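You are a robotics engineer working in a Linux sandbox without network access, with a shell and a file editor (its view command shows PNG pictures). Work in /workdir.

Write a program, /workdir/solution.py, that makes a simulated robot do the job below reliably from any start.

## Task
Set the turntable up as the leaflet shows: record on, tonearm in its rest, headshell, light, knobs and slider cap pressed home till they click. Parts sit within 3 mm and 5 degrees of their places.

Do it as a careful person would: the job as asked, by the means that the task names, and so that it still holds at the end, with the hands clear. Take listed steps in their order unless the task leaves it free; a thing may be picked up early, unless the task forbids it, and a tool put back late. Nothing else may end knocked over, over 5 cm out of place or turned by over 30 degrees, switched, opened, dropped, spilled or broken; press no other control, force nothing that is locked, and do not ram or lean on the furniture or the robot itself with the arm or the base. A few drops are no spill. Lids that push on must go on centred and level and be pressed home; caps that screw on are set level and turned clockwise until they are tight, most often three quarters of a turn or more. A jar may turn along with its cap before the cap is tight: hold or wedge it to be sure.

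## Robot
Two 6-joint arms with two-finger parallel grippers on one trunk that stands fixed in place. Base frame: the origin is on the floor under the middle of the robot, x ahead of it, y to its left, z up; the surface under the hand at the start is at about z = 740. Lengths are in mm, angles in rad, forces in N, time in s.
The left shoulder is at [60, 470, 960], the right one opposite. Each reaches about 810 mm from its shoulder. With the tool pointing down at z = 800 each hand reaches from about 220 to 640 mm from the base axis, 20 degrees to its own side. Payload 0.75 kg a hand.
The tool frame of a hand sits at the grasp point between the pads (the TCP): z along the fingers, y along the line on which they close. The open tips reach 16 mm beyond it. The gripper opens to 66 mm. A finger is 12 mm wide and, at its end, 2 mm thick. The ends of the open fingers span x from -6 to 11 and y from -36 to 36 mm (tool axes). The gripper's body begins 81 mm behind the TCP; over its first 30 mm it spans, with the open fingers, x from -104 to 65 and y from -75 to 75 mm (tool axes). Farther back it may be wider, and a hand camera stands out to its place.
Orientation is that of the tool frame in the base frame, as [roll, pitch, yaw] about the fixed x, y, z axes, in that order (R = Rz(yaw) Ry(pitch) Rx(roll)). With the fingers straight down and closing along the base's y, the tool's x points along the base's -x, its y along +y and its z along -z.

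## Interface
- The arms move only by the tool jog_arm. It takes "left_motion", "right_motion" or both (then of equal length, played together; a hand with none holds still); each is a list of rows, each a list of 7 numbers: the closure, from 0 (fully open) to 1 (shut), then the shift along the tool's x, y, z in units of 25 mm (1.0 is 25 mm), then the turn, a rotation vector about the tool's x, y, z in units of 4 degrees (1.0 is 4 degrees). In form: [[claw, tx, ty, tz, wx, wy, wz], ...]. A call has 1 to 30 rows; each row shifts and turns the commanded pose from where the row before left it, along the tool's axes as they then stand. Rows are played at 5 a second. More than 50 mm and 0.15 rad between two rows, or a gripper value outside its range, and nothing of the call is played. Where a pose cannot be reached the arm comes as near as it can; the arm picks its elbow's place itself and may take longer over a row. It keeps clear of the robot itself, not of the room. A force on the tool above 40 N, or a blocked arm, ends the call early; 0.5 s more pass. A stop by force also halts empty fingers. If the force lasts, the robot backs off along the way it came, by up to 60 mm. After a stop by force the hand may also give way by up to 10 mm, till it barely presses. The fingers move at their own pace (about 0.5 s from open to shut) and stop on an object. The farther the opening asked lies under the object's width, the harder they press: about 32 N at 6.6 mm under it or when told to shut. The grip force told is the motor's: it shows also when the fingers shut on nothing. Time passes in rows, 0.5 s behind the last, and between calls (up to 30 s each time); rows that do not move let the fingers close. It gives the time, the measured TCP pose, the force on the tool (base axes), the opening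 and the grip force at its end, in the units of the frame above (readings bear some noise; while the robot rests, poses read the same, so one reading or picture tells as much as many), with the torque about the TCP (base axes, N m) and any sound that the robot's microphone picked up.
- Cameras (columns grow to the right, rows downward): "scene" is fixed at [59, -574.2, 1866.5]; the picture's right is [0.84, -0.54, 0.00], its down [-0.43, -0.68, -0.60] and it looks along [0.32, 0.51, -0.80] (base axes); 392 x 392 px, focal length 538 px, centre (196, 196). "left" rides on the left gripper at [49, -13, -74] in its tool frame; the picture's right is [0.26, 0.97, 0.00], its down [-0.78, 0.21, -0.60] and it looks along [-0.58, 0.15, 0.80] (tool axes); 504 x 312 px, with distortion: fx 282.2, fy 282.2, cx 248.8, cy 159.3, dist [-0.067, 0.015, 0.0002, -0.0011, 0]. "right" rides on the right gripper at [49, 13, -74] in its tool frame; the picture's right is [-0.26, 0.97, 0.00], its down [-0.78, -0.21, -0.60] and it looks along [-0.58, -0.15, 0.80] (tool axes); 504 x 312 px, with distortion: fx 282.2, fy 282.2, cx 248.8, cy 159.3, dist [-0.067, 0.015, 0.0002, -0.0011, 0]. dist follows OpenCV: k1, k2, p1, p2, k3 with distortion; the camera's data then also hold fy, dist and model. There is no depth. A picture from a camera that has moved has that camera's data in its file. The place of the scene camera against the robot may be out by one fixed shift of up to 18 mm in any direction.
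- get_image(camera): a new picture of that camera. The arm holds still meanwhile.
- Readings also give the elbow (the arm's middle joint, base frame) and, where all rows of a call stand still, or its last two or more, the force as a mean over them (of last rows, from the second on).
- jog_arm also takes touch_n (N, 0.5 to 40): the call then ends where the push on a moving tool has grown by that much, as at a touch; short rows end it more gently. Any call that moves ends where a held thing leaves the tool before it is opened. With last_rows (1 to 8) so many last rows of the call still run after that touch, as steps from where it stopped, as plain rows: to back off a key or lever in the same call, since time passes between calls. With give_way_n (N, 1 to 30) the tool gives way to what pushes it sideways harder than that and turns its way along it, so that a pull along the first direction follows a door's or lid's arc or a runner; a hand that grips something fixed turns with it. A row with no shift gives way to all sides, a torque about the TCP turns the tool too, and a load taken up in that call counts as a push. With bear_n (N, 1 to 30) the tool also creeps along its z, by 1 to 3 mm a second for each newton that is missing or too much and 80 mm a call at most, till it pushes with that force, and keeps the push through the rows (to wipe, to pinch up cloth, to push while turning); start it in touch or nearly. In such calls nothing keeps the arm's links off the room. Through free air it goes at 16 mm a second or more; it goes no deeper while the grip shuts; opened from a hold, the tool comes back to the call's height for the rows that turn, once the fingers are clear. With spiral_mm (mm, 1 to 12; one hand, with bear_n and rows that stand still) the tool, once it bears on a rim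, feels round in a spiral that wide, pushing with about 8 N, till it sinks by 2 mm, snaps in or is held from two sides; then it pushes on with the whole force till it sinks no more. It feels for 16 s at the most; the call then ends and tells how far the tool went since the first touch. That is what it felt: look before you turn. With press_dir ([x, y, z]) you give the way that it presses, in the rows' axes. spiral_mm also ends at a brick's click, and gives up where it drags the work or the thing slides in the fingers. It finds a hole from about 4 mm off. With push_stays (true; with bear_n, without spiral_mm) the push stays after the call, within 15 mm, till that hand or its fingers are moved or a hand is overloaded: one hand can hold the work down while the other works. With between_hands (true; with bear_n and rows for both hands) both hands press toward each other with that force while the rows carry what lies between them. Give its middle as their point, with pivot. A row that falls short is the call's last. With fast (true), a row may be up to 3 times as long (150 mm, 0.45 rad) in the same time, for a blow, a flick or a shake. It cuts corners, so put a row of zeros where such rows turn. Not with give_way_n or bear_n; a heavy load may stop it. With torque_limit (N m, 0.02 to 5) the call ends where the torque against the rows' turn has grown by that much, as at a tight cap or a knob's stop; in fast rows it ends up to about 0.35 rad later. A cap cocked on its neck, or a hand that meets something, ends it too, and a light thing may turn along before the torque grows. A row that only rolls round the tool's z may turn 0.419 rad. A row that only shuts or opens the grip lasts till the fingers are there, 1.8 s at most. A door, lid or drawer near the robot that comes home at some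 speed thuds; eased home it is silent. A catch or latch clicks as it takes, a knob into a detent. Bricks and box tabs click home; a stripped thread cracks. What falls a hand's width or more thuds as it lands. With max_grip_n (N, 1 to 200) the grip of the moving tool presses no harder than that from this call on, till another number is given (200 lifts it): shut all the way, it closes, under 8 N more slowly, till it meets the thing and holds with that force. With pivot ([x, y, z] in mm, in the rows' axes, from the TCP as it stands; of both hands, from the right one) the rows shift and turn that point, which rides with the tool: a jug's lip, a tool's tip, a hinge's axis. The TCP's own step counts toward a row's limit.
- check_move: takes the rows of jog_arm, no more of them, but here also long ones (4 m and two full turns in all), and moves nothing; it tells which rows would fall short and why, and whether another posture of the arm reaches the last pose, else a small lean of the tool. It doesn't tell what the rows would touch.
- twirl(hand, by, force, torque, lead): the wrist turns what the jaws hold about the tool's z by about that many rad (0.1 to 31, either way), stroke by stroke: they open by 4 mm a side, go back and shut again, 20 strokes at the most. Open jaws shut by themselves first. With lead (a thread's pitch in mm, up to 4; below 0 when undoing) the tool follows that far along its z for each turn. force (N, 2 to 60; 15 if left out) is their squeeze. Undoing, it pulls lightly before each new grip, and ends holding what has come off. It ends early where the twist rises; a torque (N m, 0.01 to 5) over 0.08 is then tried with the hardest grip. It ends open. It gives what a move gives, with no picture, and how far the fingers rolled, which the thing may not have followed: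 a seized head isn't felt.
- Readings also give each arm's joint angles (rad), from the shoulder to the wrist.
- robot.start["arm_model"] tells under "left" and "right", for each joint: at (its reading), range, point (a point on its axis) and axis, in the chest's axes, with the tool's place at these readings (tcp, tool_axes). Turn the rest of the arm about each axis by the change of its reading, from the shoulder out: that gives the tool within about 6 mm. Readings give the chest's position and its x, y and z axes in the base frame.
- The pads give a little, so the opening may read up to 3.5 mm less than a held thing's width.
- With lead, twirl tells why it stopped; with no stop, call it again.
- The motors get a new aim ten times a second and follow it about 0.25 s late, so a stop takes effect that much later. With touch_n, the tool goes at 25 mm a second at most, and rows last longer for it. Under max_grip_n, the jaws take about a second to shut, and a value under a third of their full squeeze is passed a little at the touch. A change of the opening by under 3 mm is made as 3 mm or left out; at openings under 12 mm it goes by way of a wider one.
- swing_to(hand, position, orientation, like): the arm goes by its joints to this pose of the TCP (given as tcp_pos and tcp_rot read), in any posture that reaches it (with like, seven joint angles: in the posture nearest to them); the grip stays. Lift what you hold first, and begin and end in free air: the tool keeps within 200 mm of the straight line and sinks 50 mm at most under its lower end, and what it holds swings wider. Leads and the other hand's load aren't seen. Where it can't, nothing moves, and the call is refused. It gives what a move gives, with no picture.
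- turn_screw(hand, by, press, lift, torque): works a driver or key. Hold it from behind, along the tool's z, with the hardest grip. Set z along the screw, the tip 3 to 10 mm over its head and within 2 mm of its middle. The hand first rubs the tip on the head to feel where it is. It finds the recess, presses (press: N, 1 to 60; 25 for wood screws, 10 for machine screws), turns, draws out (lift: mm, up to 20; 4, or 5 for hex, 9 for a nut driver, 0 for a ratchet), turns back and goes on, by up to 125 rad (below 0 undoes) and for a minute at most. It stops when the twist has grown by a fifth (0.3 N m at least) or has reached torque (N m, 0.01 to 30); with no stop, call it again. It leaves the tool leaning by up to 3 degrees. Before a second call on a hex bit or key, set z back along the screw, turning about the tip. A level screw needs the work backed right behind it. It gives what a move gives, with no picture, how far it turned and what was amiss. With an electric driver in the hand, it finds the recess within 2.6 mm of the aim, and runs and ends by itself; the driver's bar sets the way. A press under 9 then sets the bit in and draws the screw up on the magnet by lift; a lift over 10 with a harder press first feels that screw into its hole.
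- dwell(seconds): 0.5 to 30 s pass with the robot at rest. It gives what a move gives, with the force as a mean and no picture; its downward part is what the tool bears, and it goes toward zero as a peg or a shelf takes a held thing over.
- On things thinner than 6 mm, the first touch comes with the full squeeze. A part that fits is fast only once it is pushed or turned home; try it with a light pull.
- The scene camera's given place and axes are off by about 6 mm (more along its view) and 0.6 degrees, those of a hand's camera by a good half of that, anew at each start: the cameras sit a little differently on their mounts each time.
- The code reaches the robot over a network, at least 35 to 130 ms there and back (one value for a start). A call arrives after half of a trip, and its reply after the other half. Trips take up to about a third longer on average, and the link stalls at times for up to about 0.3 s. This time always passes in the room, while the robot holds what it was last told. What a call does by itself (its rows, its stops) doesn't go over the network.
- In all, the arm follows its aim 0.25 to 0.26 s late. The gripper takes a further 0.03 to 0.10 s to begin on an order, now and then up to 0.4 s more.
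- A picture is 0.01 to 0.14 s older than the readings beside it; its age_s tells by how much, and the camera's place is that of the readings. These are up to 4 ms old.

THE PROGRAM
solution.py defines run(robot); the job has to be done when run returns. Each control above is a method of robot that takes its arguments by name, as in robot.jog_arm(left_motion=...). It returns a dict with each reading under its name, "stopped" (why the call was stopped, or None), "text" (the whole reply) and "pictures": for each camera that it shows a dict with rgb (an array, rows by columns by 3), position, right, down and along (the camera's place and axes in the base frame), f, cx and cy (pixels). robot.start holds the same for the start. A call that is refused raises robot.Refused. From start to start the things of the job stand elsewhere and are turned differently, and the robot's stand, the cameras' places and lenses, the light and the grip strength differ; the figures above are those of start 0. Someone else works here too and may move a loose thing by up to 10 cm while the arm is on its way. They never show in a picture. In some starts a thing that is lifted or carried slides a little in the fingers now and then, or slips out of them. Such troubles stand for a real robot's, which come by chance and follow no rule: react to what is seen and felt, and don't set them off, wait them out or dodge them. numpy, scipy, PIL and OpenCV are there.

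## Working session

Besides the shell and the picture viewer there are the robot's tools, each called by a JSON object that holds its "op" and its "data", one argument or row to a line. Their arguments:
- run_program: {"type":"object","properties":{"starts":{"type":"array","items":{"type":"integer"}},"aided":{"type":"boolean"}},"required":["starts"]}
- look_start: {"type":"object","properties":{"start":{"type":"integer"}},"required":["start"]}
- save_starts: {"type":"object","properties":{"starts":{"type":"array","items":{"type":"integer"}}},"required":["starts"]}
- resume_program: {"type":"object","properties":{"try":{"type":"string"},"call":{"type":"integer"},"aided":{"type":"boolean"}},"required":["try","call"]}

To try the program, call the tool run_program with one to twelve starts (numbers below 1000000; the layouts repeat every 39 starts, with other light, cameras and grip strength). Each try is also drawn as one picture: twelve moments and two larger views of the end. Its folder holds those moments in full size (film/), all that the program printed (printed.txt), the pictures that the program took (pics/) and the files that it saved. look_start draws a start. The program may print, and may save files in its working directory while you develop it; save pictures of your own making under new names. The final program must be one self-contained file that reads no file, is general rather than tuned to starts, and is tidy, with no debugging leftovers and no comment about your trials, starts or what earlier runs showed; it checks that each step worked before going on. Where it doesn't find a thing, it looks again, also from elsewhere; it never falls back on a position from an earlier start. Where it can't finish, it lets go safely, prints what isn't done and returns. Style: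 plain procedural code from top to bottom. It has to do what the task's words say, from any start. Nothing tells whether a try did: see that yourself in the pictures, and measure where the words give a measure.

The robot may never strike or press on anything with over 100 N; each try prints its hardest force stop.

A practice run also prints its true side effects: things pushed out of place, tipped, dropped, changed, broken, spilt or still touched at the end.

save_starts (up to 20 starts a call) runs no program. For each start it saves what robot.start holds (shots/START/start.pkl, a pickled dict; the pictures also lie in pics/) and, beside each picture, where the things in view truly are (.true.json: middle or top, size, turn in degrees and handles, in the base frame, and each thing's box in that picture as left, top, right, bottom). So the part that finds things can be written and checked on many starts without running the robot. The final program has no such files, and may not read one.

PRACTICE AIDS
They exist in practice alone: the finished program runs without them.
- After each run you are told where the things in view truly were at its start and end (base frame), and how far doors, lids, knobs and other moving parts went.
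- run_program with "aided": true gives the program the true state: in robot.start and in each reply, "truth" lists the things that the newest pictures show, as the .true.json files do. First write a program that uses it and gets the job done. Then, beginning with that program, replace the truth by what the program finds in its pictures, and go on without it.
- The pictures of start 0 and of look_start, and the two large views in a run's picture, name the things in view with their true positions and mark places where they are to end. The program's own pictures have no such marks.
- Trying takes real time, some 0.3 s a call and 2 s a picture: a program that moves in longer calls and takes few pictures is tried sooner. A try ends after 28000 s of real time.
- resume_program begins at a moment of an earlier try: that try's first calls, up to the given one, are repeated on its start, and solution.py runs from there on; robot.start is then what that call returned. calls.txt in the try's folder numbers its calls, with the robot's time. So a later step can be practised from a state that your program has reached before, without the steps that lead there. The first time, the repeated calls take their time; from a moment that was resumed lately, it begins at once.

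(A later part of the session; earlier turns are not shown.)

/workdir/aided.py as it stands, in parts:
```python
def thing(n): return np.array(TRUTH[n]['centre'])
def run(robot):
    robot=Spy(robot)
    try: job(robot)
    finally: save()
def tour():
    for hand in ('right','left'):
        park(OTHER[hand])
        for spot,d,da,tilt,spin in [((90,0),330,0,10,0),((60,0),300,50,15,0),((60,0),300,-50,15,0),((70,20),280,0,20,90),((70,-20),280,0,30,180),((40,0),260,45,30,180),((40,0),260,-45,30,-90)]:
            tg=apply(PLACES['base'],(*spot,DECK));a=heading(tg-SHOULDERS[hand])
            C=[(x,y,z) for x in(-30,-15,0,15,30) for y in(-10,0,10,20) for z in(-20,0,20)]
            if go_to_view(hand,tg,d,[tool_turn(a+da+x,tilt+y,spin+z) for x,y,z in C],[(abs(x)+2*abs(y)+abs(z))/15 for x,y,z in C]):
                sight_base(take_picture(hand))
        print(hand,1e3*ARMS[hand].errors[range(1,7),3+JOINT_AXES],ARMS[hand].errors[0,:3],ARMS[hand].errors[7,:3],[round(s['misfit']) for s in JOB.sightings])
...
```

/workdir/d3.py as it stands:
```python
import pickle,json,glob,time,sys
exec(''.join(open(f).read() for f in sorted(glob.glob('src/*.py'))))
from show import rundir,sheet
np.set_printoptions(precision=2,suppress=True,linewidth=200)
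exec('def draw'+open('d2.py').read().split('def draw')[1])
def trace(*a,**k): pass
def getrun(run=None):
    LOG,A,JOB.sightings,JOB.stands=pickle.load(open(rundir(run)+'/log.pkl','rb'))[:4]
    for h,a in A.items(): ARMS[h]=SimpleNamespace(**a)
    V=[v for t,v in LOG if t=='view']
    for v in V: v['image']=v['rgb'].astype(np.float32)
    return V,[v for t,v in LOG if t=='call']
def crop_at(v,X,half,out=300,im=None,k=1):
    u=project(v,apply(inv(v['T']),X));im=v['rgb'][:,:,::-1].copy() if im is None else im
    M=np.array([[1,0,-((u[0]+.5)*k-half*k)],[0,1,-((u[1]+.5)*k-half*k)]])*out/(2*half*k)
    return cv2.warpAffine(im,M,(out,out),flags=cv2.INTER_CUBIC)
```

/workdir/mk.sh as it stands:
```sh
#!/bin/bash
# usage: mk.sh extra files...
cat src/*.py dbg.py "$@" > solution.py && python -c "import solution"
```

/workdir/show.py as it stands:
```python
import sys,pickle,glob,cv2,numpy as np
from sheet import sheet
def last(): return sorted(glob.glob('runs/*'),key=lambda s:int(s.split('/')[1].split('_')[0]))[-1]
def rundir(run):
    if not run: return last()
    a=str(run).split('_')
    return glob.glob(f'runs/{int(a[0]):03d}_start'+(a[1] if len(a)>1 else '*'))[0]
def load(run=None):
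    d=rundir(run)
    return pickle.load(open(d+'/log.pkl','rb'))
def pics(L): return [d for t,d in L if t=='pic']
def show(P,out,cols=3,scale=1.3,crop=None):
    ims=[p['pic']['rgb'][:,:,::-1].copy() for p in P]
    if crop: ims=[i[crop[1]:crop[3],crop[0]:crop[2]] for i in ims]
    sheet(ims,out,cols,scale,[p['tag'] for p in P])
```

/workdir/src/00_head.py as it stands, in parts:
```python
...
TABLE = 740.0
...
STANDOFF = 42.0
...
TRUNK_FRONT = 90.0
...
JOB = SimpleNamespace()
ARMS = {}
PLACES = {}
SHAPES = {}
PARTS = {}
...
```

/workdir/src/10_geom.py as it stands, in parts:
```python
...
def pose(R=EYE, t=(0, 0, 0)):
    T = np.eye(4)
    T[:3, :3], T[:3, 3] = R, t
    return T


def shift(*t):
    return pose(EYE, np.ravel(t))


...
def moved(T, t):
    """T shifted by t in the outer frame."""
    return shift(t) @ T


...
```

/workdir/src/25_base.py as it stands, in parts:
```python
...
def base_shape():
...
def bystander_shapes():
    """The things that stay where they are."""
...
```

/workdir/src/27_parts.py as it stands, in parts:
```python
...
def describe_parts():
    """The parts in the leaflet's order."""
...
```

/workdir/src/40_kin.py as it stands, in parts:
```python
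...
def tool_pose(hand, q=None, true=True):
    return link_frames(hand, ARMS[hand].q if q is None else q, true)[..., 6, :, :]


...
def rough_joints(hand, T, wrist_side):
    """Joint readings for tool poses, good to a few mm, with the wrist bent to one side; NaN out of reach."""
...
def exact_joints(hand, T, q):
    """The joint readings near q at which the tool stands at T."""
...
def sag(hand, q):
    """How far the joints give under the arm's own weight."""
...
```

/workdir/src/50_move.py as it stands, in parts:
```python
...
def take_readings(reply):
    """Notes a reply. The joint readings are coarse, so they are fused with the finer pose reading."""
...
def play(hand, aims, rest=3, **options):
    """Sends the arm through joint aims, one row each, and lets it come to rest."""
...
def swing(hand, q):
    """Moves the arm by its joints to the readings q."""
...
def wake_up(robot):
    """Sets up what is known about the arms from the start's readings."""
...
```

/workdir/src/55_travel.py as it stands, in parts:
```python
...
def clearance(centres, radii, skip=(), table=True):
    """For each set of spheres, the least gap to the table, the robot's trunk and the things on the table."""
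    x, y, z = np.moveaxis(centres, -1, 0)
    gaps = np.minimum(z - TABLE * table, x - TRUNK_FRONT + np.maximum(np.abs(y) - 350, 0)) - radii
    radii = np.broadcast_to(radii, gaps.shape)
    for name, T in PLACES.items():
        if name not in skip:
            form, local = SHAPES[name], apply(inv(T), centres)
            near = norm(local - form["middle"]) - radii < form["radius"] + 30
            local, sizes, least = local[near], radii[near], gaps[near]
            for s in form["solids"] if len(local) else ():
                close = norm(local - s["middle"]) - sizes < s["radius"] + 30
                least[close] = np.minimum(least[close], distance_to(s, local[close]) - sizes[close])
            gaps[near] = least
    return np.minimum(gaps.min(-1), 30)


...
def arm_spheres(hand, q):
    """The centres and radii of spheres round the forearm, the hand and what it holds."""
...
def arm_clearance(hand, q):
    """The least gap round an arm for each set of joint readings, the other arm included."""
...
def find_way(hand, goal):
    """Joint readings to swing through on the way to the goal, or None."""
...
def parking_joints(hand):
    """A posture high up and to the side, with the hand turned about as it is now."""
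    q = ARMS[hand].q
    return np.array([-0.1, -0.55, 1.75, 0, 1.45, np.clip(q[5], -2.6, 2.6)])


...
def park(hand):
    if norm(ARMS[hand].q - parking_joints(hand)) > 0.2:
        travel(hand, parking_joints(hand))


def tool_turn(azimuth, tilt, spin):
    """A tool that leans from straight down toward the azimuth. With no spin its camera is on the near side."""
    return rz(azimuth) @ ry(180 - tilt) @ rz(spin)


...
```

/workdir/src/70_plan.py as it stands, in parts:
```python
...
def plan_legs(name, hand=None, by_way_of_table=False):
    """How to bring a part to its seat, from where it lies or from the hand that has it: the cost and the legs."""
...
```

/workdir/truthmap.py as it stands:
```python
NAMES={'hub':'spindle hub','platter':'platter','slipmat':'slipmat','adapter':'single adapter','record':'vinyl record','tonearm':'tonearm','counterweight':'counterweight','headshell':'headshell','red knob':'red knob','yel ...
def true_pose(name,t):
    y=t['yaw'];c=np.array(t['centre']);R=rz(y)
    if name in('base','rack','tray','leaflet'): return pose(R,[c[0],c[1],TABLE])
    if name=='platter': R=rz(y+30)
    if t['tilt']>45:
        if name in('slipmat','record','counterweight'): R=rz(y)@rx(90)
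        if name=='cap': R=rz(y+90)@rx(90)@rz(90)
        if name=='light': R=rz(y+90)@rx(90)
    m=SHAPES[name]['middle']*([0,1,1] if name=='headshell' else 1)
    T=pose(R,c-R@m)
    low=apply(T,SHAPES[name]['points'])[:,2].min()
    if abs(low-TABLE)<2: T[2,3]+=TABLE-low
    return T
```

```bash
cd /workdir; cat > e5.py <<'E'
def job(robot):
    wake_up(robot);REC=[];hand='right';arm=ARMS[hand];park('left')
    def go(tag,aims,rest=3):
        play(hand,aims,rest);REC.append((tag,arm.aim.copy(),arm.q.copy(),sag(hand,arm.q),JOB.reply['clock']))
    T=pose(tool_turn(40,15,180),[450,-120,900]);q=rough_joints(hand,T[None],1)[0];swing(hand,q);go('start',[])
    d=np.array([1,1,-1,1,1,1])*1e-3
    for tag,wig in(('plain',0),('wiggle',1)):
        go('lead',[arm.aim+d*k for k in(10,20,30,40)],5)
        for k in range(16):
            a=arm.aim+d*.6
            go(tag,[a+[0,0,0,0,0,-.04],a] if wig else [a])
    for tag,wig in(('plain2',0),('wiggle2',1)):
        go('lead',[arm.aim-d*k for k in(10,20,30,40)],5)
        for k in range(12):
            a=arm.aim-d*2.5
            go(tag,[a+[0,0,0,0,0,.04],a] if wig else [a])
    go('lead',[arm.aim+d*k for k in(10,20,30,40)],2)
    for k in range(8): go('creep',[],2)
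    for k in range(24):
        a=arm.aim-d*1.5;go('reverse',[a+[0,0,0,0,0,.04],a])
    pickle.dump(REC,open('rec.pkl','wb'))
E
./mk.sh e5.py
```

```text
(no output)
```

{"op": "run_program", "data": {
  "starts": [34]
}}

```text
start 34: the program crashed; ended at 0 s after 0 calls; force stops 0; side effects: none; picture: runs/013_start34/film.png
truly, at the start (base frame, mm): turntable base middle [409.0, 17.0, 780.0], turned -96.0 degrees; spindle hub middle [217.0, 132.0, 761.0], turned -94.0 degrees; platter middle [287.0, 290.0, 747.0], turned -83.0 degrees; slipmat middle [503.0, 296.0, 832.0], turned -94.0 degrees; single adapter middle [203.0, -48.0, 748.0], turned -88.0 degrees; vinyl record middle [561.0, 292.0, 835.0], turned -94.0 degrees; tonearm middle [429.0, -189.0, 753.0], turned -94.0 degrees; counterweight middle [371.0, -258.0, 770.0], turned -91.0 degrees; headshell middle [271.0, -198.0, 749.0], turned -97.0 degrees; target light middle [378.0, -329.0, 747.0], turned 121.0 degrees; yellow knob middle [252.0, -258.0, 749.0], turned 51.0 degrees; blue knob middle [238.0, 51.0, 749.0], turned 85.0 degrees; slider cap middle [565.0, -265.0, 747.0], turned -84.0 degrees; record rack middle [533.0, 294.0, 760.0], turned -94.0 degrees; parts block middle [396.0, -257.0, 750.0], turned -91.0 degrees; leaflet middle [712.0, -54.0, 873.0], turned -97.0 degrees
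truly, at the end (base frame, mm): turntable base middle [409.0, 17.0, 780.0], turned -96.0 degrees; spindle hub middle [217.0, 132.0, 761.0], turned -94.0 degrees; platter middle [287.0, 290.0, 747.0], turned -83.0 degrees; slipmat middle [503.0, 296.0, 832.0], turned -94.0 degrees; single adapter middle [203.0, -48.0, 748.0], turned -88.0 degrees; vinyl record middle [561.0, 292.0, 835.0], turned -94.0 degrees; tonearm middle [429.0, -189.0, 753.0], turned -94.0 degrees; counterweight middle [371.0, -258.0, 770.0], turned -91.0 degrees; headshell middle [271.0, -198.0, 749.0], turned -97.0 degrees; target light middle [378.0, -329.0, 747.0], turned 121.0 degrees; yellow knob middle [252.0, -258.0, 749.0], turned 51.0 degrees; blue knob middle [238.0, 51.0, 749.0], turned 85.0 degrees; slider cap middle [565.0, -265.0, 747.0], turned -84.0 degrees; record rack middle [533.0, 294.0, 760.0], turned -94.0 degrees; parts block middle [396.0, -257.0, 750.0], turned -91.0 degrees; leaflet middle [712.0, -54.0, 873.0], turned -97.0 degrees
Traceback (most recent call last):
KeyError: 'run'
```

```bash
cd /workdir; python - <<'E'
import pickle,numpy as np,glob
np.set_printoptions(precision=1,suppress=True,linewidth=200,floatmode='fixed',sign=' ')
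R=pickle.load(open(sorted(glob.glob('runs/*/rec.pkl'))[-1],'rb'))
for a,b in zip(R,R[1:]): print('%-8s'%b[0],'dq',1e3*(b[2]-a[2]),' lead',1e3*(b[1]-b[2]+b[3]),'%.1f'%(b[4]-a[4]))
E
```

```text
Traceback (most recent call last):
  File "<stdin>", line 3, in <module>
IndexError: list index out of range
```

```bash
cd /workdir; python - <<'E'
s=open('aided.py').read();a=s.index('def run(robot)');b=s.index('def tour')
open('dbg.py','a').write(s[a:b]);open('aided.py','w').write(s[:a]+s[b:])
E
cat > mk.sh <<'E'
#!/bin/bash
cat src/*.py dbg.py "$@" > solution.py && python -c "import solution;solution.run"
E
./mk.sh e5.py
```

```text
(no output)
```

{"op": "run_program", "data": {
  "starts": [34],
  "aided": true
}}

```text
start 34: the program ran to its end; ended at 147 s after 96 calls; force stops 0; side effects: none; picture: runs/014_start34/film.png
truly, at the start (base frame, mm): turntable base middle [409.0, 17.0, 780.0], turned -96.0 degrees; spindle hub middle [217.0, 132.0, 761.0], turned -94.0 degrees; platter middle [287.0, 290.0, 747.0], turned -83.0 degrees; slipmat middle [503.0, 296.0, 832.0], turned -94.0 degrees; single adapter middle [203.0, -48.0, 748.0], turned -88.0 degrees; vinyl record middle [561.0, 292.0, 835.0], turned -94.0 degrees; tonearm middle [429.0, -189.0, 753.0], turned -94.0 degrees; counterweight middle [371.0, -258.0, 770.0], turned -91.0 degrees; headshell middle [271.0, -198.0, 749.0], turned -97.0 degrees; target light middle [378.0, -329.0, 747.0], turned 121.0 degrees; yellow knob middle [252.0, -258.0, 749.0], turned 51.0 degrees; blue knob middle [238.0, 51.0, 749.0], turned 85.0 degrees; slider cap middle [565.0, -265.0, 747.0], turned -84.0 degrees; record rack middle [533.0, 294.0, 760.0], turned -94.0 degrees; parts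 block middle [396.0, -257.0, 750.0], turned -91.0 degrees; leaflet middle [712.0, -54.0, 873.0], turned -97.0 degrees
truly, at the end (base frame, mm): turntable base middle [409.0, 17.0, 780.0], turned -96.0 degrees; spindle hub middle [217.0, 132.0, 761.0], turned -94.0 degrees; platter middle [287.0, 290.0, 747.0], turned -83.0 degrees; slipmat middle [503.0, 296.0, 832.0], turned -94.0 degrees; single adapter middle [203.0, -48.0, 748.0], turned -88.0 degrees; vinyl record middle [561.0, 292.0, 835.0], turned -94.0 degrees; tonearm middle [429.0, -189.0, 753.0], turned -94.0 degrees; counterweight middle [371.0, -258.0, 770.0], turned -91.0 degrees; headshell middle [271.0, -198.0, 749.0], turned -97.0 degrees; target light middle [378.0, -329.0, 747.0], turned 121.0 degrees; red knob middle [209.0, -119.0, 749.0], turned 122.0 degrees; yellow knob middle [252.0, -258.0, 749.0], turned 51.0 degrees; blue knob middle [238.0, 51.0, 749.0], turned 85.0 degrees; slider cap middle [565.0, -265.0, 747.0], turned -84.0 degrees; parts block middle [396.0, -257.0, 750.0], turned -91.0 degrees; leaflet middle [712.0, -54.0, 873.0], turned -97.0 degrees
```

```bash
cd /workdir; cat > rec.py <<'E'
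import pickle,numpy as np,glob
R=pickle.load(open(sorted(glob.glob('runs/*/rec.pkl'))[-1],'rb'))
f=lambda x:' '.join('%5.1f'%v for v in x*1e3)
for a,b in zip(R,R[1:]): print('%-7s'%b[0][:7],f(b[2]-a[2]),'|',f(b[1]-b[2]+b[3]))
E
python rec.py
```

```text
lead     31.7  37.2 -26.6  43.7  34.9  11.9 |   2.3  14.8  -7.6  -0.8   1.3   1.6
plain     0.2   0.1   0.1   0.1  -1.7   0.0 |   2.7  15.3  -8.4  -0.3   3.6   2.2
plain     0.9   1.6  -1.1  -0.3  -1.2   1.8 |   2.3  14.4  -7.8   0.6   5.4   1.0
plain     0.2   0.5  -0.2   0.1  -0.3   0.0 |   2.7  14.5  -8.2   1.1   6.3   1.6
plain     0.1   0.1  -0.2   0.1   1.0   0.0 |   3.2  15.0  -8.6   1.6   5.9   2.2
plain     0.2   1.1  -1.6   0.1   0.6   0.0 |   3.6  14.6  -7.6   2.1   5.8   2.7
plain     0.1   3.9  -2.9   3.2   7.3   0.2 |   4.1  11.3  -5.4  -0.4  -1.0   3.2
plain     0.1  -0.0  -0.3  -0.0  -0.5   0.0 |   4.6  11.9  -5.7   0.2   0.1   3.8
plain     0.1   0.9  -1.2   0.0   0.2   0.0 |   5.1  11.6  -5.0   0.7   0.5   4.3
plain     0.5   0.2  -0.4   0.2  -0.3   0.1 |   5.1  12.0  -5.3   1.1   1.3   4.8
plain     0.2   0.1  -0.2   0.1  -0.2   0.0 |   5.5  12.5  -5.6   1.7   2.1   5.4
plain     0.6   0.2  -0.3  -0.5  -0.0  -0.0 |   5.5  12.9  -5.9   2.8   2.7   6.0
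plain     0.2   0.4  -1.1   0.2   0.5   1.8 |   5.9  13.1  -5.4   3.2   2.9   4.8
plain     0.3   0.7  -0.5  -0.1  -1.1   0.8 |   6.2  12.9  -5.5   3.9   4.6   4.6
plain     0.5   2.4  -0.5   2.5   4.5   0.3 |   6.3  11.1  -5.6   1.9   0.7   4.9
plain     1.5   0.9  -1.8  -0.2   2.6   1.9 |   5.4  10.8  -4.3   2.7  -1.4   3.5
plain    -0.1   0.0  -0.1  -0.0   0.2  -0.0 |   6.1  11.4  -4.8   3.4  -1.0   4.2
lead     43.9  35.8 -30.0  42.1  33.7  45.1 |   2.2  16.0 -14.9   1.0   5.0  -0.9
wiggle   -0.5   1.3  -0.4   1.9  -3.2 -11.7 |   3.3  15.3 -15.1  -0.4   8.8  11.4
wiggle    0.3   3.6  -4.3   1.6   6.5   1.6 |   3.5  12.3 -11.4  -1.4   2.9  10.4
wiggle    0.2   0.2  -0.8  -0.1  -1.8   2.0 |   3.9  12.8 -11.2  -0.7   5.3   9.0
wiggle    0.2   0.6  -1.8   1.3   0.0   2.9 |   4.3  12.8 -10.1  -1.5   5.9   6.7
wiggle   -0.1   1.4  -1.7   1.6  -1.6   0.2 |   5.0  11.9  -8.9  -2.5   8.1   7.1
wiggle    1.0   3.1  -4.4   0.4   6.4   2.3 |   4.7   9.5  -5.1  -2.2   2.3   5.4
wiggle    0.0   1.2  -3.7  -3.1  -0.9   2.6 |   5.2   8.9  -2.0   1.5   3.9   3.3
wiggle    2.7   0.2   0.6   1.3  -1.8  -2.8 |   3.1   9.3  -3.1   0.8   6.3   6.8
wiggle    2.2   0.4  -0.4  -1.8   2.7   8.6 |   1.5   9.6  -3.3   3.2   4.2  -1.3
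wiggle    0.2   0.7  -1.2   0.4   2.2  -3.5 |   1.9   9.5  -2.8   3.3   2.5   2.8
wiggle    0.5   0.1   0.2   1.2  -1.5  -0.0 |   2.0  10.0  -3.6   2.7   4.6   3.4
wiggle   -0.2   0.4  -0.5   3.6   1.3  -3.2 |   2.8  10.3  -3.7  -0.2   3.9   7.3
wiggle    0.1   0.8  -0.4  -2.0   5.1   2.7 |   3.3  10.1  -3.9   2.4  -0.6   5.2
wiggle    0.0  -0.2  -0.6   2.6  -2.7  -1.4 |   3.9  10.8  -3.9   0.3   2.7   7.2
wiggle    0.1   1.1  -0.4  -0.2   0.1   1.6 |   4.4  10.3  -4.1   1.1   3.2   6.2
wiggle    0.4   2.5  -0.2  -1.9  -0.3   4.1 |   4.6   8.5  -4.6   3.6   4.1   2.7
lead    -34.0 -19.3  31.6 -35.0 -36.7 -35.1 |  -1.5 -12.4   3.8  -1.1   1.0  -2.1
plain2   -1.7  -0.9   1.6   0.3  -0.1  -3.5 |  -2.3 -14.1   4.7  -3.9  -1.5  -1.1
plain2    0.1  -7.8   9.5  -7.4  -8.4  -1.3 |  -4.9  -8.9  -2.3   1.1   4.5  -2.3
plain2   -2.1  -0.9   1.0  -0.1   0.1  -0.0 |  -5.3 -10.5  -0.8  -1.3   1.9  -4.8
plain2   -2.4  -0.7   1.9  -1.2 -10.7  -3.8 |  -5.3 -12.3  -0.2  -2.5  10.2  -3.4
plain2   -2.4  -1.7   2.2  -3.7  -0.5  -2.1 |  -5.4 -13.1   0.1  -1.2   8.2  -3.9
plain2   -2.1  -1.3   0.9  -0.1   0.7  -1.2 |  -5.8 -14.3   1.7  -3.6   5.0  -5.1
plain2   -2.0  -0.5   0.2  -4.8   0.1  -1.9 |  -6.3 -16.3   4.0  -1.3   2.3  -5.8
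plain2   -2.9  -7.0   5.5  -0.4  -7.1  -5.0 |  -5.9 -11.9   1.0  -3.4   7.0  -3.3
plain2   -0.4  -0.3   0.3  -4.1  -0.3  -0.2 |  -8.0 -14.1   3.3  -1.8   4.8  -5.5
plain2   -4.8  -1.2   0.3   0.3   1.8  -5.7 |  -5.7 -15.4   5.4  -4.6   0.5  -2.3
plain2   -0.6  -1.5   0.4  -5.1   0.1  -0.4 |  -7.7 -16.4   7.5  -2.0  -2.1  -4.4
plain2   -1.8  -7.8   9.3  -1.9 -10.5  -4.3 |  -8.4 -11.2   0.8  -2.6   6.0  -2.6
lead    -42.9 -43.8  44.0 -44.8 -40.2  -5.5 |  -5.5  -7.9  -3.1   2.6   6.4 -37.1
wiggle2  -0.5  -1.4   1.1  -4.0  -3.6   0.4 |  -7.5  -9.0  -1.7   4.1   7.6 -40.0
wiggle2  -3.3  -1.4   0.2  -5.1   3.2  -0.0 |  -6.7 -10.1   0.6   6.8   1.8 -42.5
wiggle2  -0.3  -1.8   1.4  -3.1  -5.0  -0.1 |  -8.8 -10.8   1.7   7.4   4.4 -44.9
wiggle2  -2.8  -1.6   3.7  -7.0  -3.3   1.7 |  -8.5 -11.7   0.4  12.0   5.3 -49.1
wiggle2  -3.9  -1.4   1.3  -2.2   0.9   0.1 |  -7.1 -12.9   1.7  11.7   1.9 -51.7
wiggle2  -1.2  -7.9  10.4  -3.4  -9.6   0.0 |  -8.4  -7.6  -6.2  12.6   9.0 -54.2
wiggle2  -3.4  -1.0   0.4  -3.0   3.1  -0.1 |  -7.5  -9.1  -4.0  13.2   3.4 -56.6
wiggle2  -0.9  -2.6   0.2  -0.6  -2.6  -0.1 |  -9.1  -9.0  -1.7  11.2   3.6 -59.0
wiggle2  -1.6  -1.2  -0.0 -13.8   1.5   0.5 | -10.0 -10.3   0.8  22.7  -0.5 -62.0
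wiggle2  -3.2  -1.8   2.0  -0.0  -5.7  -0.2 |  -9.3 -11.0   1.3  20.2   2.7 -64.2
wiggle2   0.1  -3.9   4.9   3.2  -5.2  -0.2 | -11.9  -9.7  -1.1  14.4   5.4 -66.6
wiggle2  -1.7  -2.3   0.4  -9.8  -1.3   0.4 | -12.8 -10.0   0.9  21.8   4.2 -69.4
lead     22.0  16.9 -30.5  60.6  42.9  -2.2 |   5.2  13.3  -8.5   0.8   1.1 -27.3
creep     0.1   0.3  -0.8   0.0   0.1   0.0 |   5.1  13.0  -7.7   0.8   1.0 -27.3
creep     0.1   0.1  -0.4   0.0  -0.2   0.0 |   5.0  12.9  -7.3   0.7   1.2 -27.3
creep     0.1   0.5  -0.6   0.0   0.1   0.0 |   4.9  12.4  -6.8   0.7   1.1 -27.4
creep     0.1   0.4  -1.3   0.0   0.5   0.0 |   4.7  12.1  -5.5   0.6   0.6 -27.4
creep     0.1   0.0  -0.0  -0.0  -0.3   0.0 |   4.6  12.1  -5.5   0.6   1.0 -27.4
creep     0.2   0.1  -0.1  -0.1  -0.1  -0.4 |   4.4  12.0  -5.4   0.8   1.1 -27.0
creep     0.1   0.1  -0.1   0.0  -0.1   0.0 |   4.3  11.9  -5.3   0.8   1.1 -27.0
creep     0.1   0.1  -0.1   0.0  -0.1   0.0 |   4.2  11.9  -5.1   0.7   1.2 -27.1
reverse   0.3   1.3  -1.5  -4.9  -4.4   0.5 |   2.4   9.1  -2.1   4.2   4.2 -29.1
reverse   0.2   0.3  -0.3   1.7   6.7  -0.4 |   0.7   7.3  -0.3   1.0  -4.1 -30.2
reverse   0.2  -0.1   0.3  -5.7  -3.8   0.1 |  -1.0   5.9   0.9   5.2  -1.8 -31.8
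reverse   0.1  -0.0  -0.0  -2.9  -2.9   0.2 |  -2.6   4.5   2.4   6.7  -0.4 -33.5
reverse   0.1  -0.2   0.5   5.0  -1.8   0.0 |  -4.2   3.2   3.4   0.1  -0.1 -35.0
reverse  -0.3   0.4   4.5  -3.3  -5.3  -0.0 |  -5.3   1.3   0.4   2.0   3.7 -36.4
reverse  -0.3  -0.4   2.0  -1.5   1.2  -0.3 |  -6.5   0.1  -0.1   2.0   1.0 -37.6
reverse   0.2  -0.2   2.9  -4.0  -6.6   0.2 |  -8.2  -1.1  -1.5   4.5   6.2 -39.3
reverse  -0.8  -0.8   0.7   0.1   6.1   0.3 |  -9.0  -1.9  -0.7   2.9  -1.4 -41.1
reverse  -1.1  -0.2  -0.0  -6.7  -5.8  -0.2 |  -9.4  -3.1   0.8   8.2   2.9 -42.4
reverse  -3.4   0.3  -0.4  -3.5   2.4   0.2 |  -7.5  -4.9   2.7  10.2  -1.0 -44.0
reverse  -0.8  -0.2  -0.2   6.8  -3.1  -0.2 |  -8.2  -6.2   4.4   1.9   0.6 -45.3
reverse  -0.2  -0.4   3.5  -8.8  -3.7   0.1 |  -9.5  -7.4   2.4   9.2   2.8 -46.9
reverse  -1.1  -1.2   2.8  -1.9  -2.5   2.0 |  -9.9  -7.8   1.1   9.6   3.8 -50.4
reverse  -1.9  -0.9   2.3   3.7   2.7  -2.3 |  -9.5  -8.4   0.3   4.3  -0.4 -49.6
reverse  -0.3  -0.2   0.2 -10.6  -1.7   2.3 | -10.7  -9.7   1.6  13.5  -0.2 -53.4
reverse  -1.5  -3.3   5.3   1.8  -8.4  -0.3 | -10.7  -7.9  -2.2  10.2   6.7 -54.6
reverse  -1.3  -0.7   0.7  -5.7   7.0  -0.2 | -10.9  -8.8  -1.4  14.5  -1.9 -55.9
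reverse  -1.9  -0.8   0.2  -1.1  -5.7   0.2 | -10.5  -9.5  -0.1  14.1   2.4 -57.6
reverse  -3.0   0.0   0.1  -5.5   4.3   0.1 |  -8.9 -11.0   1.3  18.2  -3.4 -59.2
reverse  -0.5  -1.7   3.0   7.4  -7.1  -0.0 |  -9.9 -10.8  -0.2   9.2   2.2 -60.7
reverse  -0.5  -1.7   0.2  -5.4  -0.3  -0.0 | -10.9 -10.7   1.1  13.1   1.0 -62.2
reverse  -0.8  -2.8  -0.1  -2.1   2.1   0.1 | -11.6  -9.4   2.7  13.8  -2.5 -63.8
reverse  -1.0  -1.3   0.8  -1.8  -0.2   0.0 | -12.2  -9.6   3.3  14.1  -3.8 -65.3
```

```bash
cd /workdir; cat > e5.py <<'E'
def job(robot):
    wake_up(robot);REC=[];hand='right';arm=ARMS[hand];park('left')
    def rec(tag): REC.append((tag,arm.aim.copy(),arm.q.copy(),sag(hand,arm.q),JOB.reply['clock']))
    def go(tag,aim):
        T=tool_pose(hand,aim,true=False);t=JOB.reply['clock']
        take_readings(robot.swing_to(hand=hand,position=T[:3,3].tolist(),like=np.insert(aim,2,0).tolist(),orientation=Rotation.from_matrix(T[:3,:3]).as_euler('xyz').tolist()))
        arm.aim=aim;rec(tag+'%.1f'%(JOB.reply['clock']-t))
    T=pose(tool_turn(40,15,100),[450,-120,900]);q=rough_joints(hand,T[None],1)[0];swing(hand,q);rec('start');print(q)
    d=np.array([1,1,-1,1,1,1])*1e-3
    go('lead',arm.aim+40*d)
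    for k in range(12): go('a',arm.aim+d*.8)
    play(hand,[]);rec('rest')
    for k in range(16): go('b',arm.aim-d*2.5)
    play(hand,[]);rec('rest')
    go('lead',arm.aim+40*d)
    play(hand,[]);rec('rest')
    for k in range(3): go('zero',arm.aim)
    pickle.dump(REC,open('rec.pkl','wb'))
E
./mk.sh e5.py
```

```text
(no output)
```

{"op": "run_program", "data": {
  "starts": [34],
  "aided": true
}}

```text
start 34: the program ran to its end; ended at 33 s after 38 calls; force stops 0; side effects: none; picture: runs/015_start34/film.png
truly, at the start (base frame, mm): turntable base middle [409.0, 17.0, 780.0], turned -96.0 degrees; spindle hub middle [217.0, 132.0, 761.0], turned -94.0 degrees; platter middle [287.0, 290.0, 747.0], turned -83.0 degrees; slipmat middle [503.0, 296.0, 832.0], turned -94.0 degrees; single adapter middle [203.0, -48.0, 748.0], turned -88.0 degrees; vinyl record middle [561.0, 292.0, 835.0], turned -94.0 degrees; tonearm middle [429.0, -189.0, 753.0], turned -94.0 degrees; counterweight middle [371.0, -258.0, 770.0], turned -91.0 degrees; headshell middle [271.0, -198.0, 749.0], turned -97.0 degrees; target light middle [378.0, -329.0, 747.0], turned 121.0 degrees; yellow knob middle [252.0, -258.0, 749.0], turned 51.0 degrees; blue knob middle [238.0, 51.0, 749.0], turned 85.0 degrees; slider cap middle [565.0, -265.0, 747.0], turned -84.0 degrees; record rack middle [533.0, 294.0, 760.0], turned -94.0 degrees; parts block middle [396.0, -257.0, 750.0], turned -91.0 degrees; leaflet middle [712.0, -54.0, 873.0], turned -97.0 degrees
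truly, at the end (base frame, mm): turntable base middle [409.0, 17.0, 780.0], turned -96.0 degrees; spindle hub middle [217.0, 132.0, 761.0], turned -94.0 degrees; platter middle [287.0, 290.0, 747.0], turned -83.0 degrees; slipmat middle [503.0, 296.0, 832.0], turned -94.0 degrees; single adapter middle [203.0, -48.0, 748.0], turned -88.0 degrees; vinyl record middle [561.0, 292.0, 835.0], turned -94.0 degrees; tonearm middle [429.0, -189.0, 753.0], turned -94.0 degrees; counterweight middle [371.0, -258.0, 770.0], turned -91.0 degrees; headshell middle [271.0, -198.0, 749.0], turned -97.0 degrees; target light middle [378.0, -329.0, 747.0], turned 121.0 degrees; red knob middle [209.0, -119.0, 749.0], turned 122.0 degrees; yellow knob middle [252.0, -258.0, 749.0], turned 51.0 degrees; blue knob middle [238.0, 51.0, 749.0], turned 85.0 degrees; slider cap middle [565.0, -265.0, 747.0], turned -84.0 degrees; parts block middle [396.0, -257.0, 750.0], turned -91.0 degrees; leaflet middle [712.0, -54.0, 873.0], turned -97.0 degrees
[ 0.74  0.48  1.45 -0.01  0.95  1.79]
```

```bash
cd /workdir; python rec.py
```

```text
lead0.8  32.4  40.5 -21.3  38.1  31.2  41.6 |   3.6  15.7 -14.4   1.4   8.5   7.3
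a0.8      0.6   2.7  -4.1   2.1   2.4   3.2 |   3.8  13.8 -11.1   0.0   6.8   4.9
a0.7      0.0  -0.0  -0.3   0.0  -0.1   1.8 |   4.6  14.6 -11.6   0.8   7.8   3.9
a0.8      0.1   0.1  -0.1   0.0  -0.1   0.0 |   5.3  15.3 -12.3   1.6   8.7   4.7
a0.8      0.1   1.9  -3.6   1.9   9.7   1.8 |   6.0  14.3  -9.5   0.4  -0.3   3.7
a0.8      0.3   2.0  -2.3   0.4   1.6   0.0 |   6.5  13.1  -8.0   0.8  -1.2   4.5
a0.8      0.9   1.1  -1.3   0.2   0.4   1.0 |   6.3  12.7  -7.5   1.4  -0.8   4.3
a0.8      1.6  -0.1  -0.1   0.2  -0.0   2.3 |   5.6  13.6  -8.2   2.0   0.0   2.8
a0.8      0.4   0.3  -0.1  -0.0  -0.0  -0.4 |   5.9  14.2  -8.8   2.8   0.8   3.9
a0.8      1.8   0.7  -1.0   0.4   0.2   2.4 |   5.0  14.3  -8.6   3.2   1.5   2.3
a0.8      0.4   0.1  -0.1  -0.3  -0.1   0.1 |   5.4  15.0  -9.3   4.4   2.4   3.0
a0.8      1.8   0.9  -0.4  -0.1  -1.7   2.0 |   4.3  14.9  -9.7   5.3   4.8   1.8
a0.8     -0.3   1.2  -0.2   5.8   0.1  -0.1 |   5.4  14.5 -10.3   0.2   5.6   2.7
rest      0.1   0.3  -0.8   0.0   0.1   0.0 |   5.3  14.2  -9.5   0.2   5.5   2.7
b0.7      0.0   0.0   0.0   0.8   0.0  -0.1 |   2.8  11.7  -7.0  -3.1   3.0   0.3
b0.8      0.4   0.5  -0.7  -6.1  -2.0  -1.5 |  -0.1   8.7  -3.8   0.6   2.5  -0.7
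b0.8     -0.1  -0.0   0.4  -0.3  -1.4  -4.1 |  -2.4   6.2  -1.7  -1.7   1.4   0.9
b0.8     -1.3  -0.4   0.2   0.4   0.3  -5.1 |  -3.7   4.2   0.6  -4.5  -1.4   3.4
b0.8     -0.2   0.8  -0.5  -7.3  -0.8  -0.1 |  -6.0   0.9   3.7   0.4  -3.1   1.1
b0.8     -3.6  -0.6   0.1   0.1   0.4  -2.1 |  -4.9  -1.0   6.0  -2.3  -6.0   0.7
b0.8     -1.6  -0.2   2.7  -3.3 -11.0  -3.0 |  -5.8  -3.3   5.8  -1.4   2.6   1.2
b0.8     -4.1  -0.0   3.6   0.1  -1.3  -5.1 |  -4.2  -5.7   4.6  -4.0   1.4   3.8
b0.7     -2.7  -0.6   0.2  -0.3   0.5  -2.2 |  -3.9  -7.6   6.9  -6.2  -1.6   3.5
b0.8     -2.1  -0.7   3.8  -3.4  -4.0  -3.7 |  -4.4  -9.5   5.6  -5.2  -0.1   4.6
b0.8     -2.6  -0.1   1.4  -4.7  -2.4  -1.0 |  -4.3 -11.9   6.7  -3.0  -0.2   3.1
b0.9     -1.6  -1.1   2.0  -5.6  -0.6   0.9 |  -5.2 -13.3   7.2   0.1  -2.1  -0.3
b0.8     -3.7  -1.9   0.2   0.2   0.0  -0.2 |  -4.0 -14.0   9.5  -2.5  -4.6  -2.6
b0.7     -1.2  -4.4   4.3  -4.1  -7.5  -2.8 |  -5.3 -12.1   7.7  -0.9   0.4  -2.3
b0.8     -2.6  -1.6   2.5  -0.8  -0.2  -3.7 |  -5.2 -13.0   7.7  -2.6  -1.9  -1.1
b0.8     -3.7  -0.5   0.3  -0.5  -1.4  -3.6 |  -4.0 -15.0   9.9  -4.5  -3.0  -0.0
rest     -0.5  -3.3   2.3  -2.2  -0.3   0.1 |  -3.5 -11.8   7.6  -2.4  -2.7  -0.1
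lead0.8  33.9  13.1 -19.5  33.6  31.4  31.2 |   2.7  15.3 -12.9   3.8   5.6   8.8
rest      0.2   2.5  -3.7   0.6   2.1   2.3 |   2.5  12.8  -9.2   3.2   3.5   6.5
zero0.8   0.2   0.6  -1.3   0.1   0.8   0.0 |   2.3  12.2  -7.9   3.1   2.7   6.5
zero0.8   0.2  -0.1  -0.1  -0.2  -0.0   1.6 |   2.1  12.3  -7.7   3.3   2.7   4.8
zero0.7  -0.4   0.4  -1.1   1.4   0.5  -0.3 |   2.4  11.9  -6.6   1.9   2.2   5.1
```

```bash
cd /workdir; cat > d4.py <<'E'
from d3 import *
exec(open('truthmap.py').read())
TRUTH={}
def load_snap(run,n):
    n,A,J,P,T=pickle.load(open(rundir(run)+'/snap%d.pkl'%n,'rb'));vars(JOB).update(J);PLACES.clear();PLACES.update(P);TRUTH.update(T)
    for h,a in A.items(): ARMS[h]=SimpleNamespace(**a)
    if not PARTS: SHAPES['base']=base_shape();SHAPES.update(bystander_shapes());describe_parts()
def why(hand,q):
    c,r=arm_spheres(hand,q[None]);o={'floor/trunk':clearance(c,r,list(PLACES))[0]}
    for k in PLACES: o[k]=clearance(c,r,[j for j in PLACES if j!=k],table=False)[0]
    o['all']=arm_clearance(hand,q[None])[0]
    return {k:round(float(v),1) for k,v in o.items() if v<25}
E
cat > t1.py <<'E'
from d4 import *
load_snap('12',51)
c,legs=plan_legs('hub');l=legs[0];ARMS['right'].q=parking_joints('right');ARMS['left'].width=l.start.opening
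g=exact_joints('left',l.start.tool@shift(0,0,-STANDOFF),l.start.back);print(ARMS['left'].q,g,l.start.back,why('left',ARMS['left'].q),why('left',g))
for q in np.linspace(ARMS['left'].q,g,8): print(tool_pose('left',q)[:3,3],why('left',q))
print(find_way('left',g))
V,C=getrun('12');load_snap('12',171)
for c in C[-8:]: print(c['n'],c['name'],c['r']['right_tcp_pos'])
V,C=getrun('12');PLACES.update(V[-1]['places']);PLACES.pop('headshell',None)
c,legs=plan_legs('headshell','right');l=legs[0];g=exact_joints('right',moved(l.end.tool,l.end.leave)@shift(0,0,-25),l.end.away);print(ARMS['right'].q,g,why('right',ARMS['right'].q),why('right',g))
for q in np.linspace(ARMS['right'].q,g,8): print(tool_pose('right',q)[:3,3],why('right',q))
print(find_way('right',g))
E
python t1.py
```

```text
[-0.1  -0.56  1.75  0.    1.45  0.35] [1.13 0.46 1.85 0.02 0.95 0.17] [1.13 0.46 1.85 0.02 0.95 0.17] {'floor/trunk': -70.2, 'base': -70.2, 'hub': -70.2, 'platter': -70.2, 'slipmat': -70.2, 'adapter': -70.2, 'record': -70.2, 'tonearm': -70.2, 'counterweight': -70.2, 'headshell': -70.2, 'red knob': -70.2, 'yellow knob': -70.2, 'blue knob': -70.2, 'cap': -70.2, 'light': -70.2, 'rack': -70.2, 'tray': -70.2, 'leaflet': -70.2, 'all': -70.2} {'floor/trunk': 6.3, 'base': 6.3, 'hub': 6.3, 'platter': 6.3, 'slipmat': 6.3, 'adapter': 6.3, 'record': 6.3, 'tonearm': 6.3, 'counterweight': 6.3, 'headshell': 6.3, 'red knob': 6.3, 'yellow knob': 6.3, 'blue knob': 6.3, 'cap': 6.3, 'light': 6.3, 'rack': 6.3, 'tray': 6.3, 'leaflet': 6.3, 'all': 6.3}
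[ 321.71  495.51 1180.4 ] {'floor/trunk': -70.2, 'base': -70.2, 'hub': -70.2, 'platter': -70.2, 'slipmat': -70.2, 'adapter': -70.2, 'record': -70.2, 'tonearm': -70.2, 'counterweight': -70.2, 'headshell': -70.2, 'red knob': -70.2, 'yellow knob': -70.2, 'blue knob': -70.2, 'cap': -70.2, 'light': -70.2, 'rack': -70.2, 'tray': -70.2, 'leaflet': -70.2, 'all': -70.2}
[ 362.2   445.65 1140.12] {'floor/trunk': -12.0, 'base': -12.0, 'hub': -12.0, 'platter': -12.0, 'slipmat': -12.0, 'adapter': -12.0, 'record': -12.0, 'tonearm': -12.0, 'counterweight': -12.0, 'headshell': -12.0, 'red knob': -12.0, 'yellow knob': -12.0, 'blue knob': -12.0, 'cap': -12.0, 'light': -12.0, 'rack': -12.0, 'tray': -12.0, 'leaflet': -12.0, 'all': -12.0}
[ 385.72  384.1  1093.32] {}
[ 389.18  316.93 1041.11] {}
[371.61 250.96 984.71] {}
[334.38 193.   925.47] {}
[280.99 149.08 864.81] {'floor/trunk': 13.3, 'base': 13.3, 'hub': 13.3, 'platter': 13.3, 'slipmat': 13.3, 'adapter': 13.3, 'record': 13.3, 'tonearm': 13.3, 'counterweight': 13.3, 'headshell': 13.3, 'red knob': 13.3, 'yellow knob': 13.3, 'blue knob': 13.3, 'cap': 13.3, 'light': 13.3, 'rack': 13.3, 'tray': 13.3, 'leaflet': 13.3, 'all': 13.3}
[216.79 123.81 804.18] {'floor/trunk': 6.3, 'base': 6.3, 'hub': 6.3, 'platter': 6.3, 'slipmat': 6.3, 'adapter': 6.3, 'record': 6.3, 'tonearm': 6.3, 'counterweight': 6.3, 'headshell': 6.3, 'red knob': 6.3, 'yellow knob': 6.3, 'blue knob': 6.3, 'cap': 6.3, 'light': 6.3, 'rack': 6.3, 'tray': 6.3, 'leaflet': 6.3, 'all': 6.3}
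None
177 jog_arm [261.3, -187.6, 776.3]
178 jog_arm [261.6, -187.1, 776.0]
179 jog_arm [261.3, -184.5, 761.5]
180 jog_arm [262.1, -186.2, 760.5]
181 jog_arm [261.7, -186.2, 760.6]
182 jog_arm [261.6, -185.8, 760.7]
183 jog_arm [263.2, -185.2, 782.9]Traceback (most recent call last):
  File "/workdir/t1.py", line 8, in <module>
    for c in C[-8:]: print(c['n'],c['name'],c['r']['right_tcp_pos'])
                                            ~~~~~~^^^^^^^^^^^^^^^^^
KeyError: 'right_tcp_pos'
```

```bash
cd /workdir; python - <<'E'
s=open('/workdir/src/55_travel.py').read()
s=s.replace('''    gaps = np.minimum(z - TABLE * table, x - TRUNK_FRONT + np.maximum(np.abs(y) - 350, 0)) - radii
''','''    trunk = np.hypot(np.maximum(x - TRUNK_FRONT, 0), np.maximum(np.abs(y) - 350, 0))
    gaps = np.minimum(z - TABLE * table - radii, 5 * (trunk - radii))
''')
open('/workdir/src/55_travel.py','w').write(s)
s=open('t1.py').read().split('\n')
open('t1.py','w').write('\n'.join(s[:1]+["load_snap('12',171)"]+s[8:]))
E
python t1.py
```

```text
[ 0.97  0.35  2.14 -0.06  0.61 -2.02] [ 1.09  0.64  1.33 -0.07  1.12 -1.93] {} {'tonearm': 22.2, 'all': 22.2}
[ 259.28 -194.59  784.36] {}
[ 270.6  -168.46  791.72] {'base': 20.7, 'all': 20.7}
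[ 280.36 -143.03  799.9 ] {'base': 0.5, 'all': 0.5}
[ 288.53 -118.47  808.81] {'base': 2.6, 'all': 2.6}
[295.11 -94.91 818.38] {'base': 2.2, 'all': 2.2}
[300.13 -72.48 828.53] {'base': 18.1, 'all': 18.1}
[303.59 -51.32 839.16] {'tonearm': 22.8, 'all': 22.8}
[305.54 -31.54 850.18] {'tonearm': 22.2, 'all': 22.2}
[array([ 0.97,  0.23,  2.2 , -0.06,  0.61, -2.02]), array([ 1.09,  0.52,  1.39, -0.07,  1.12, -1.93]), array([ 1.09,  0.64,  1.33, -0.07,  1.12, -1.93])]
```

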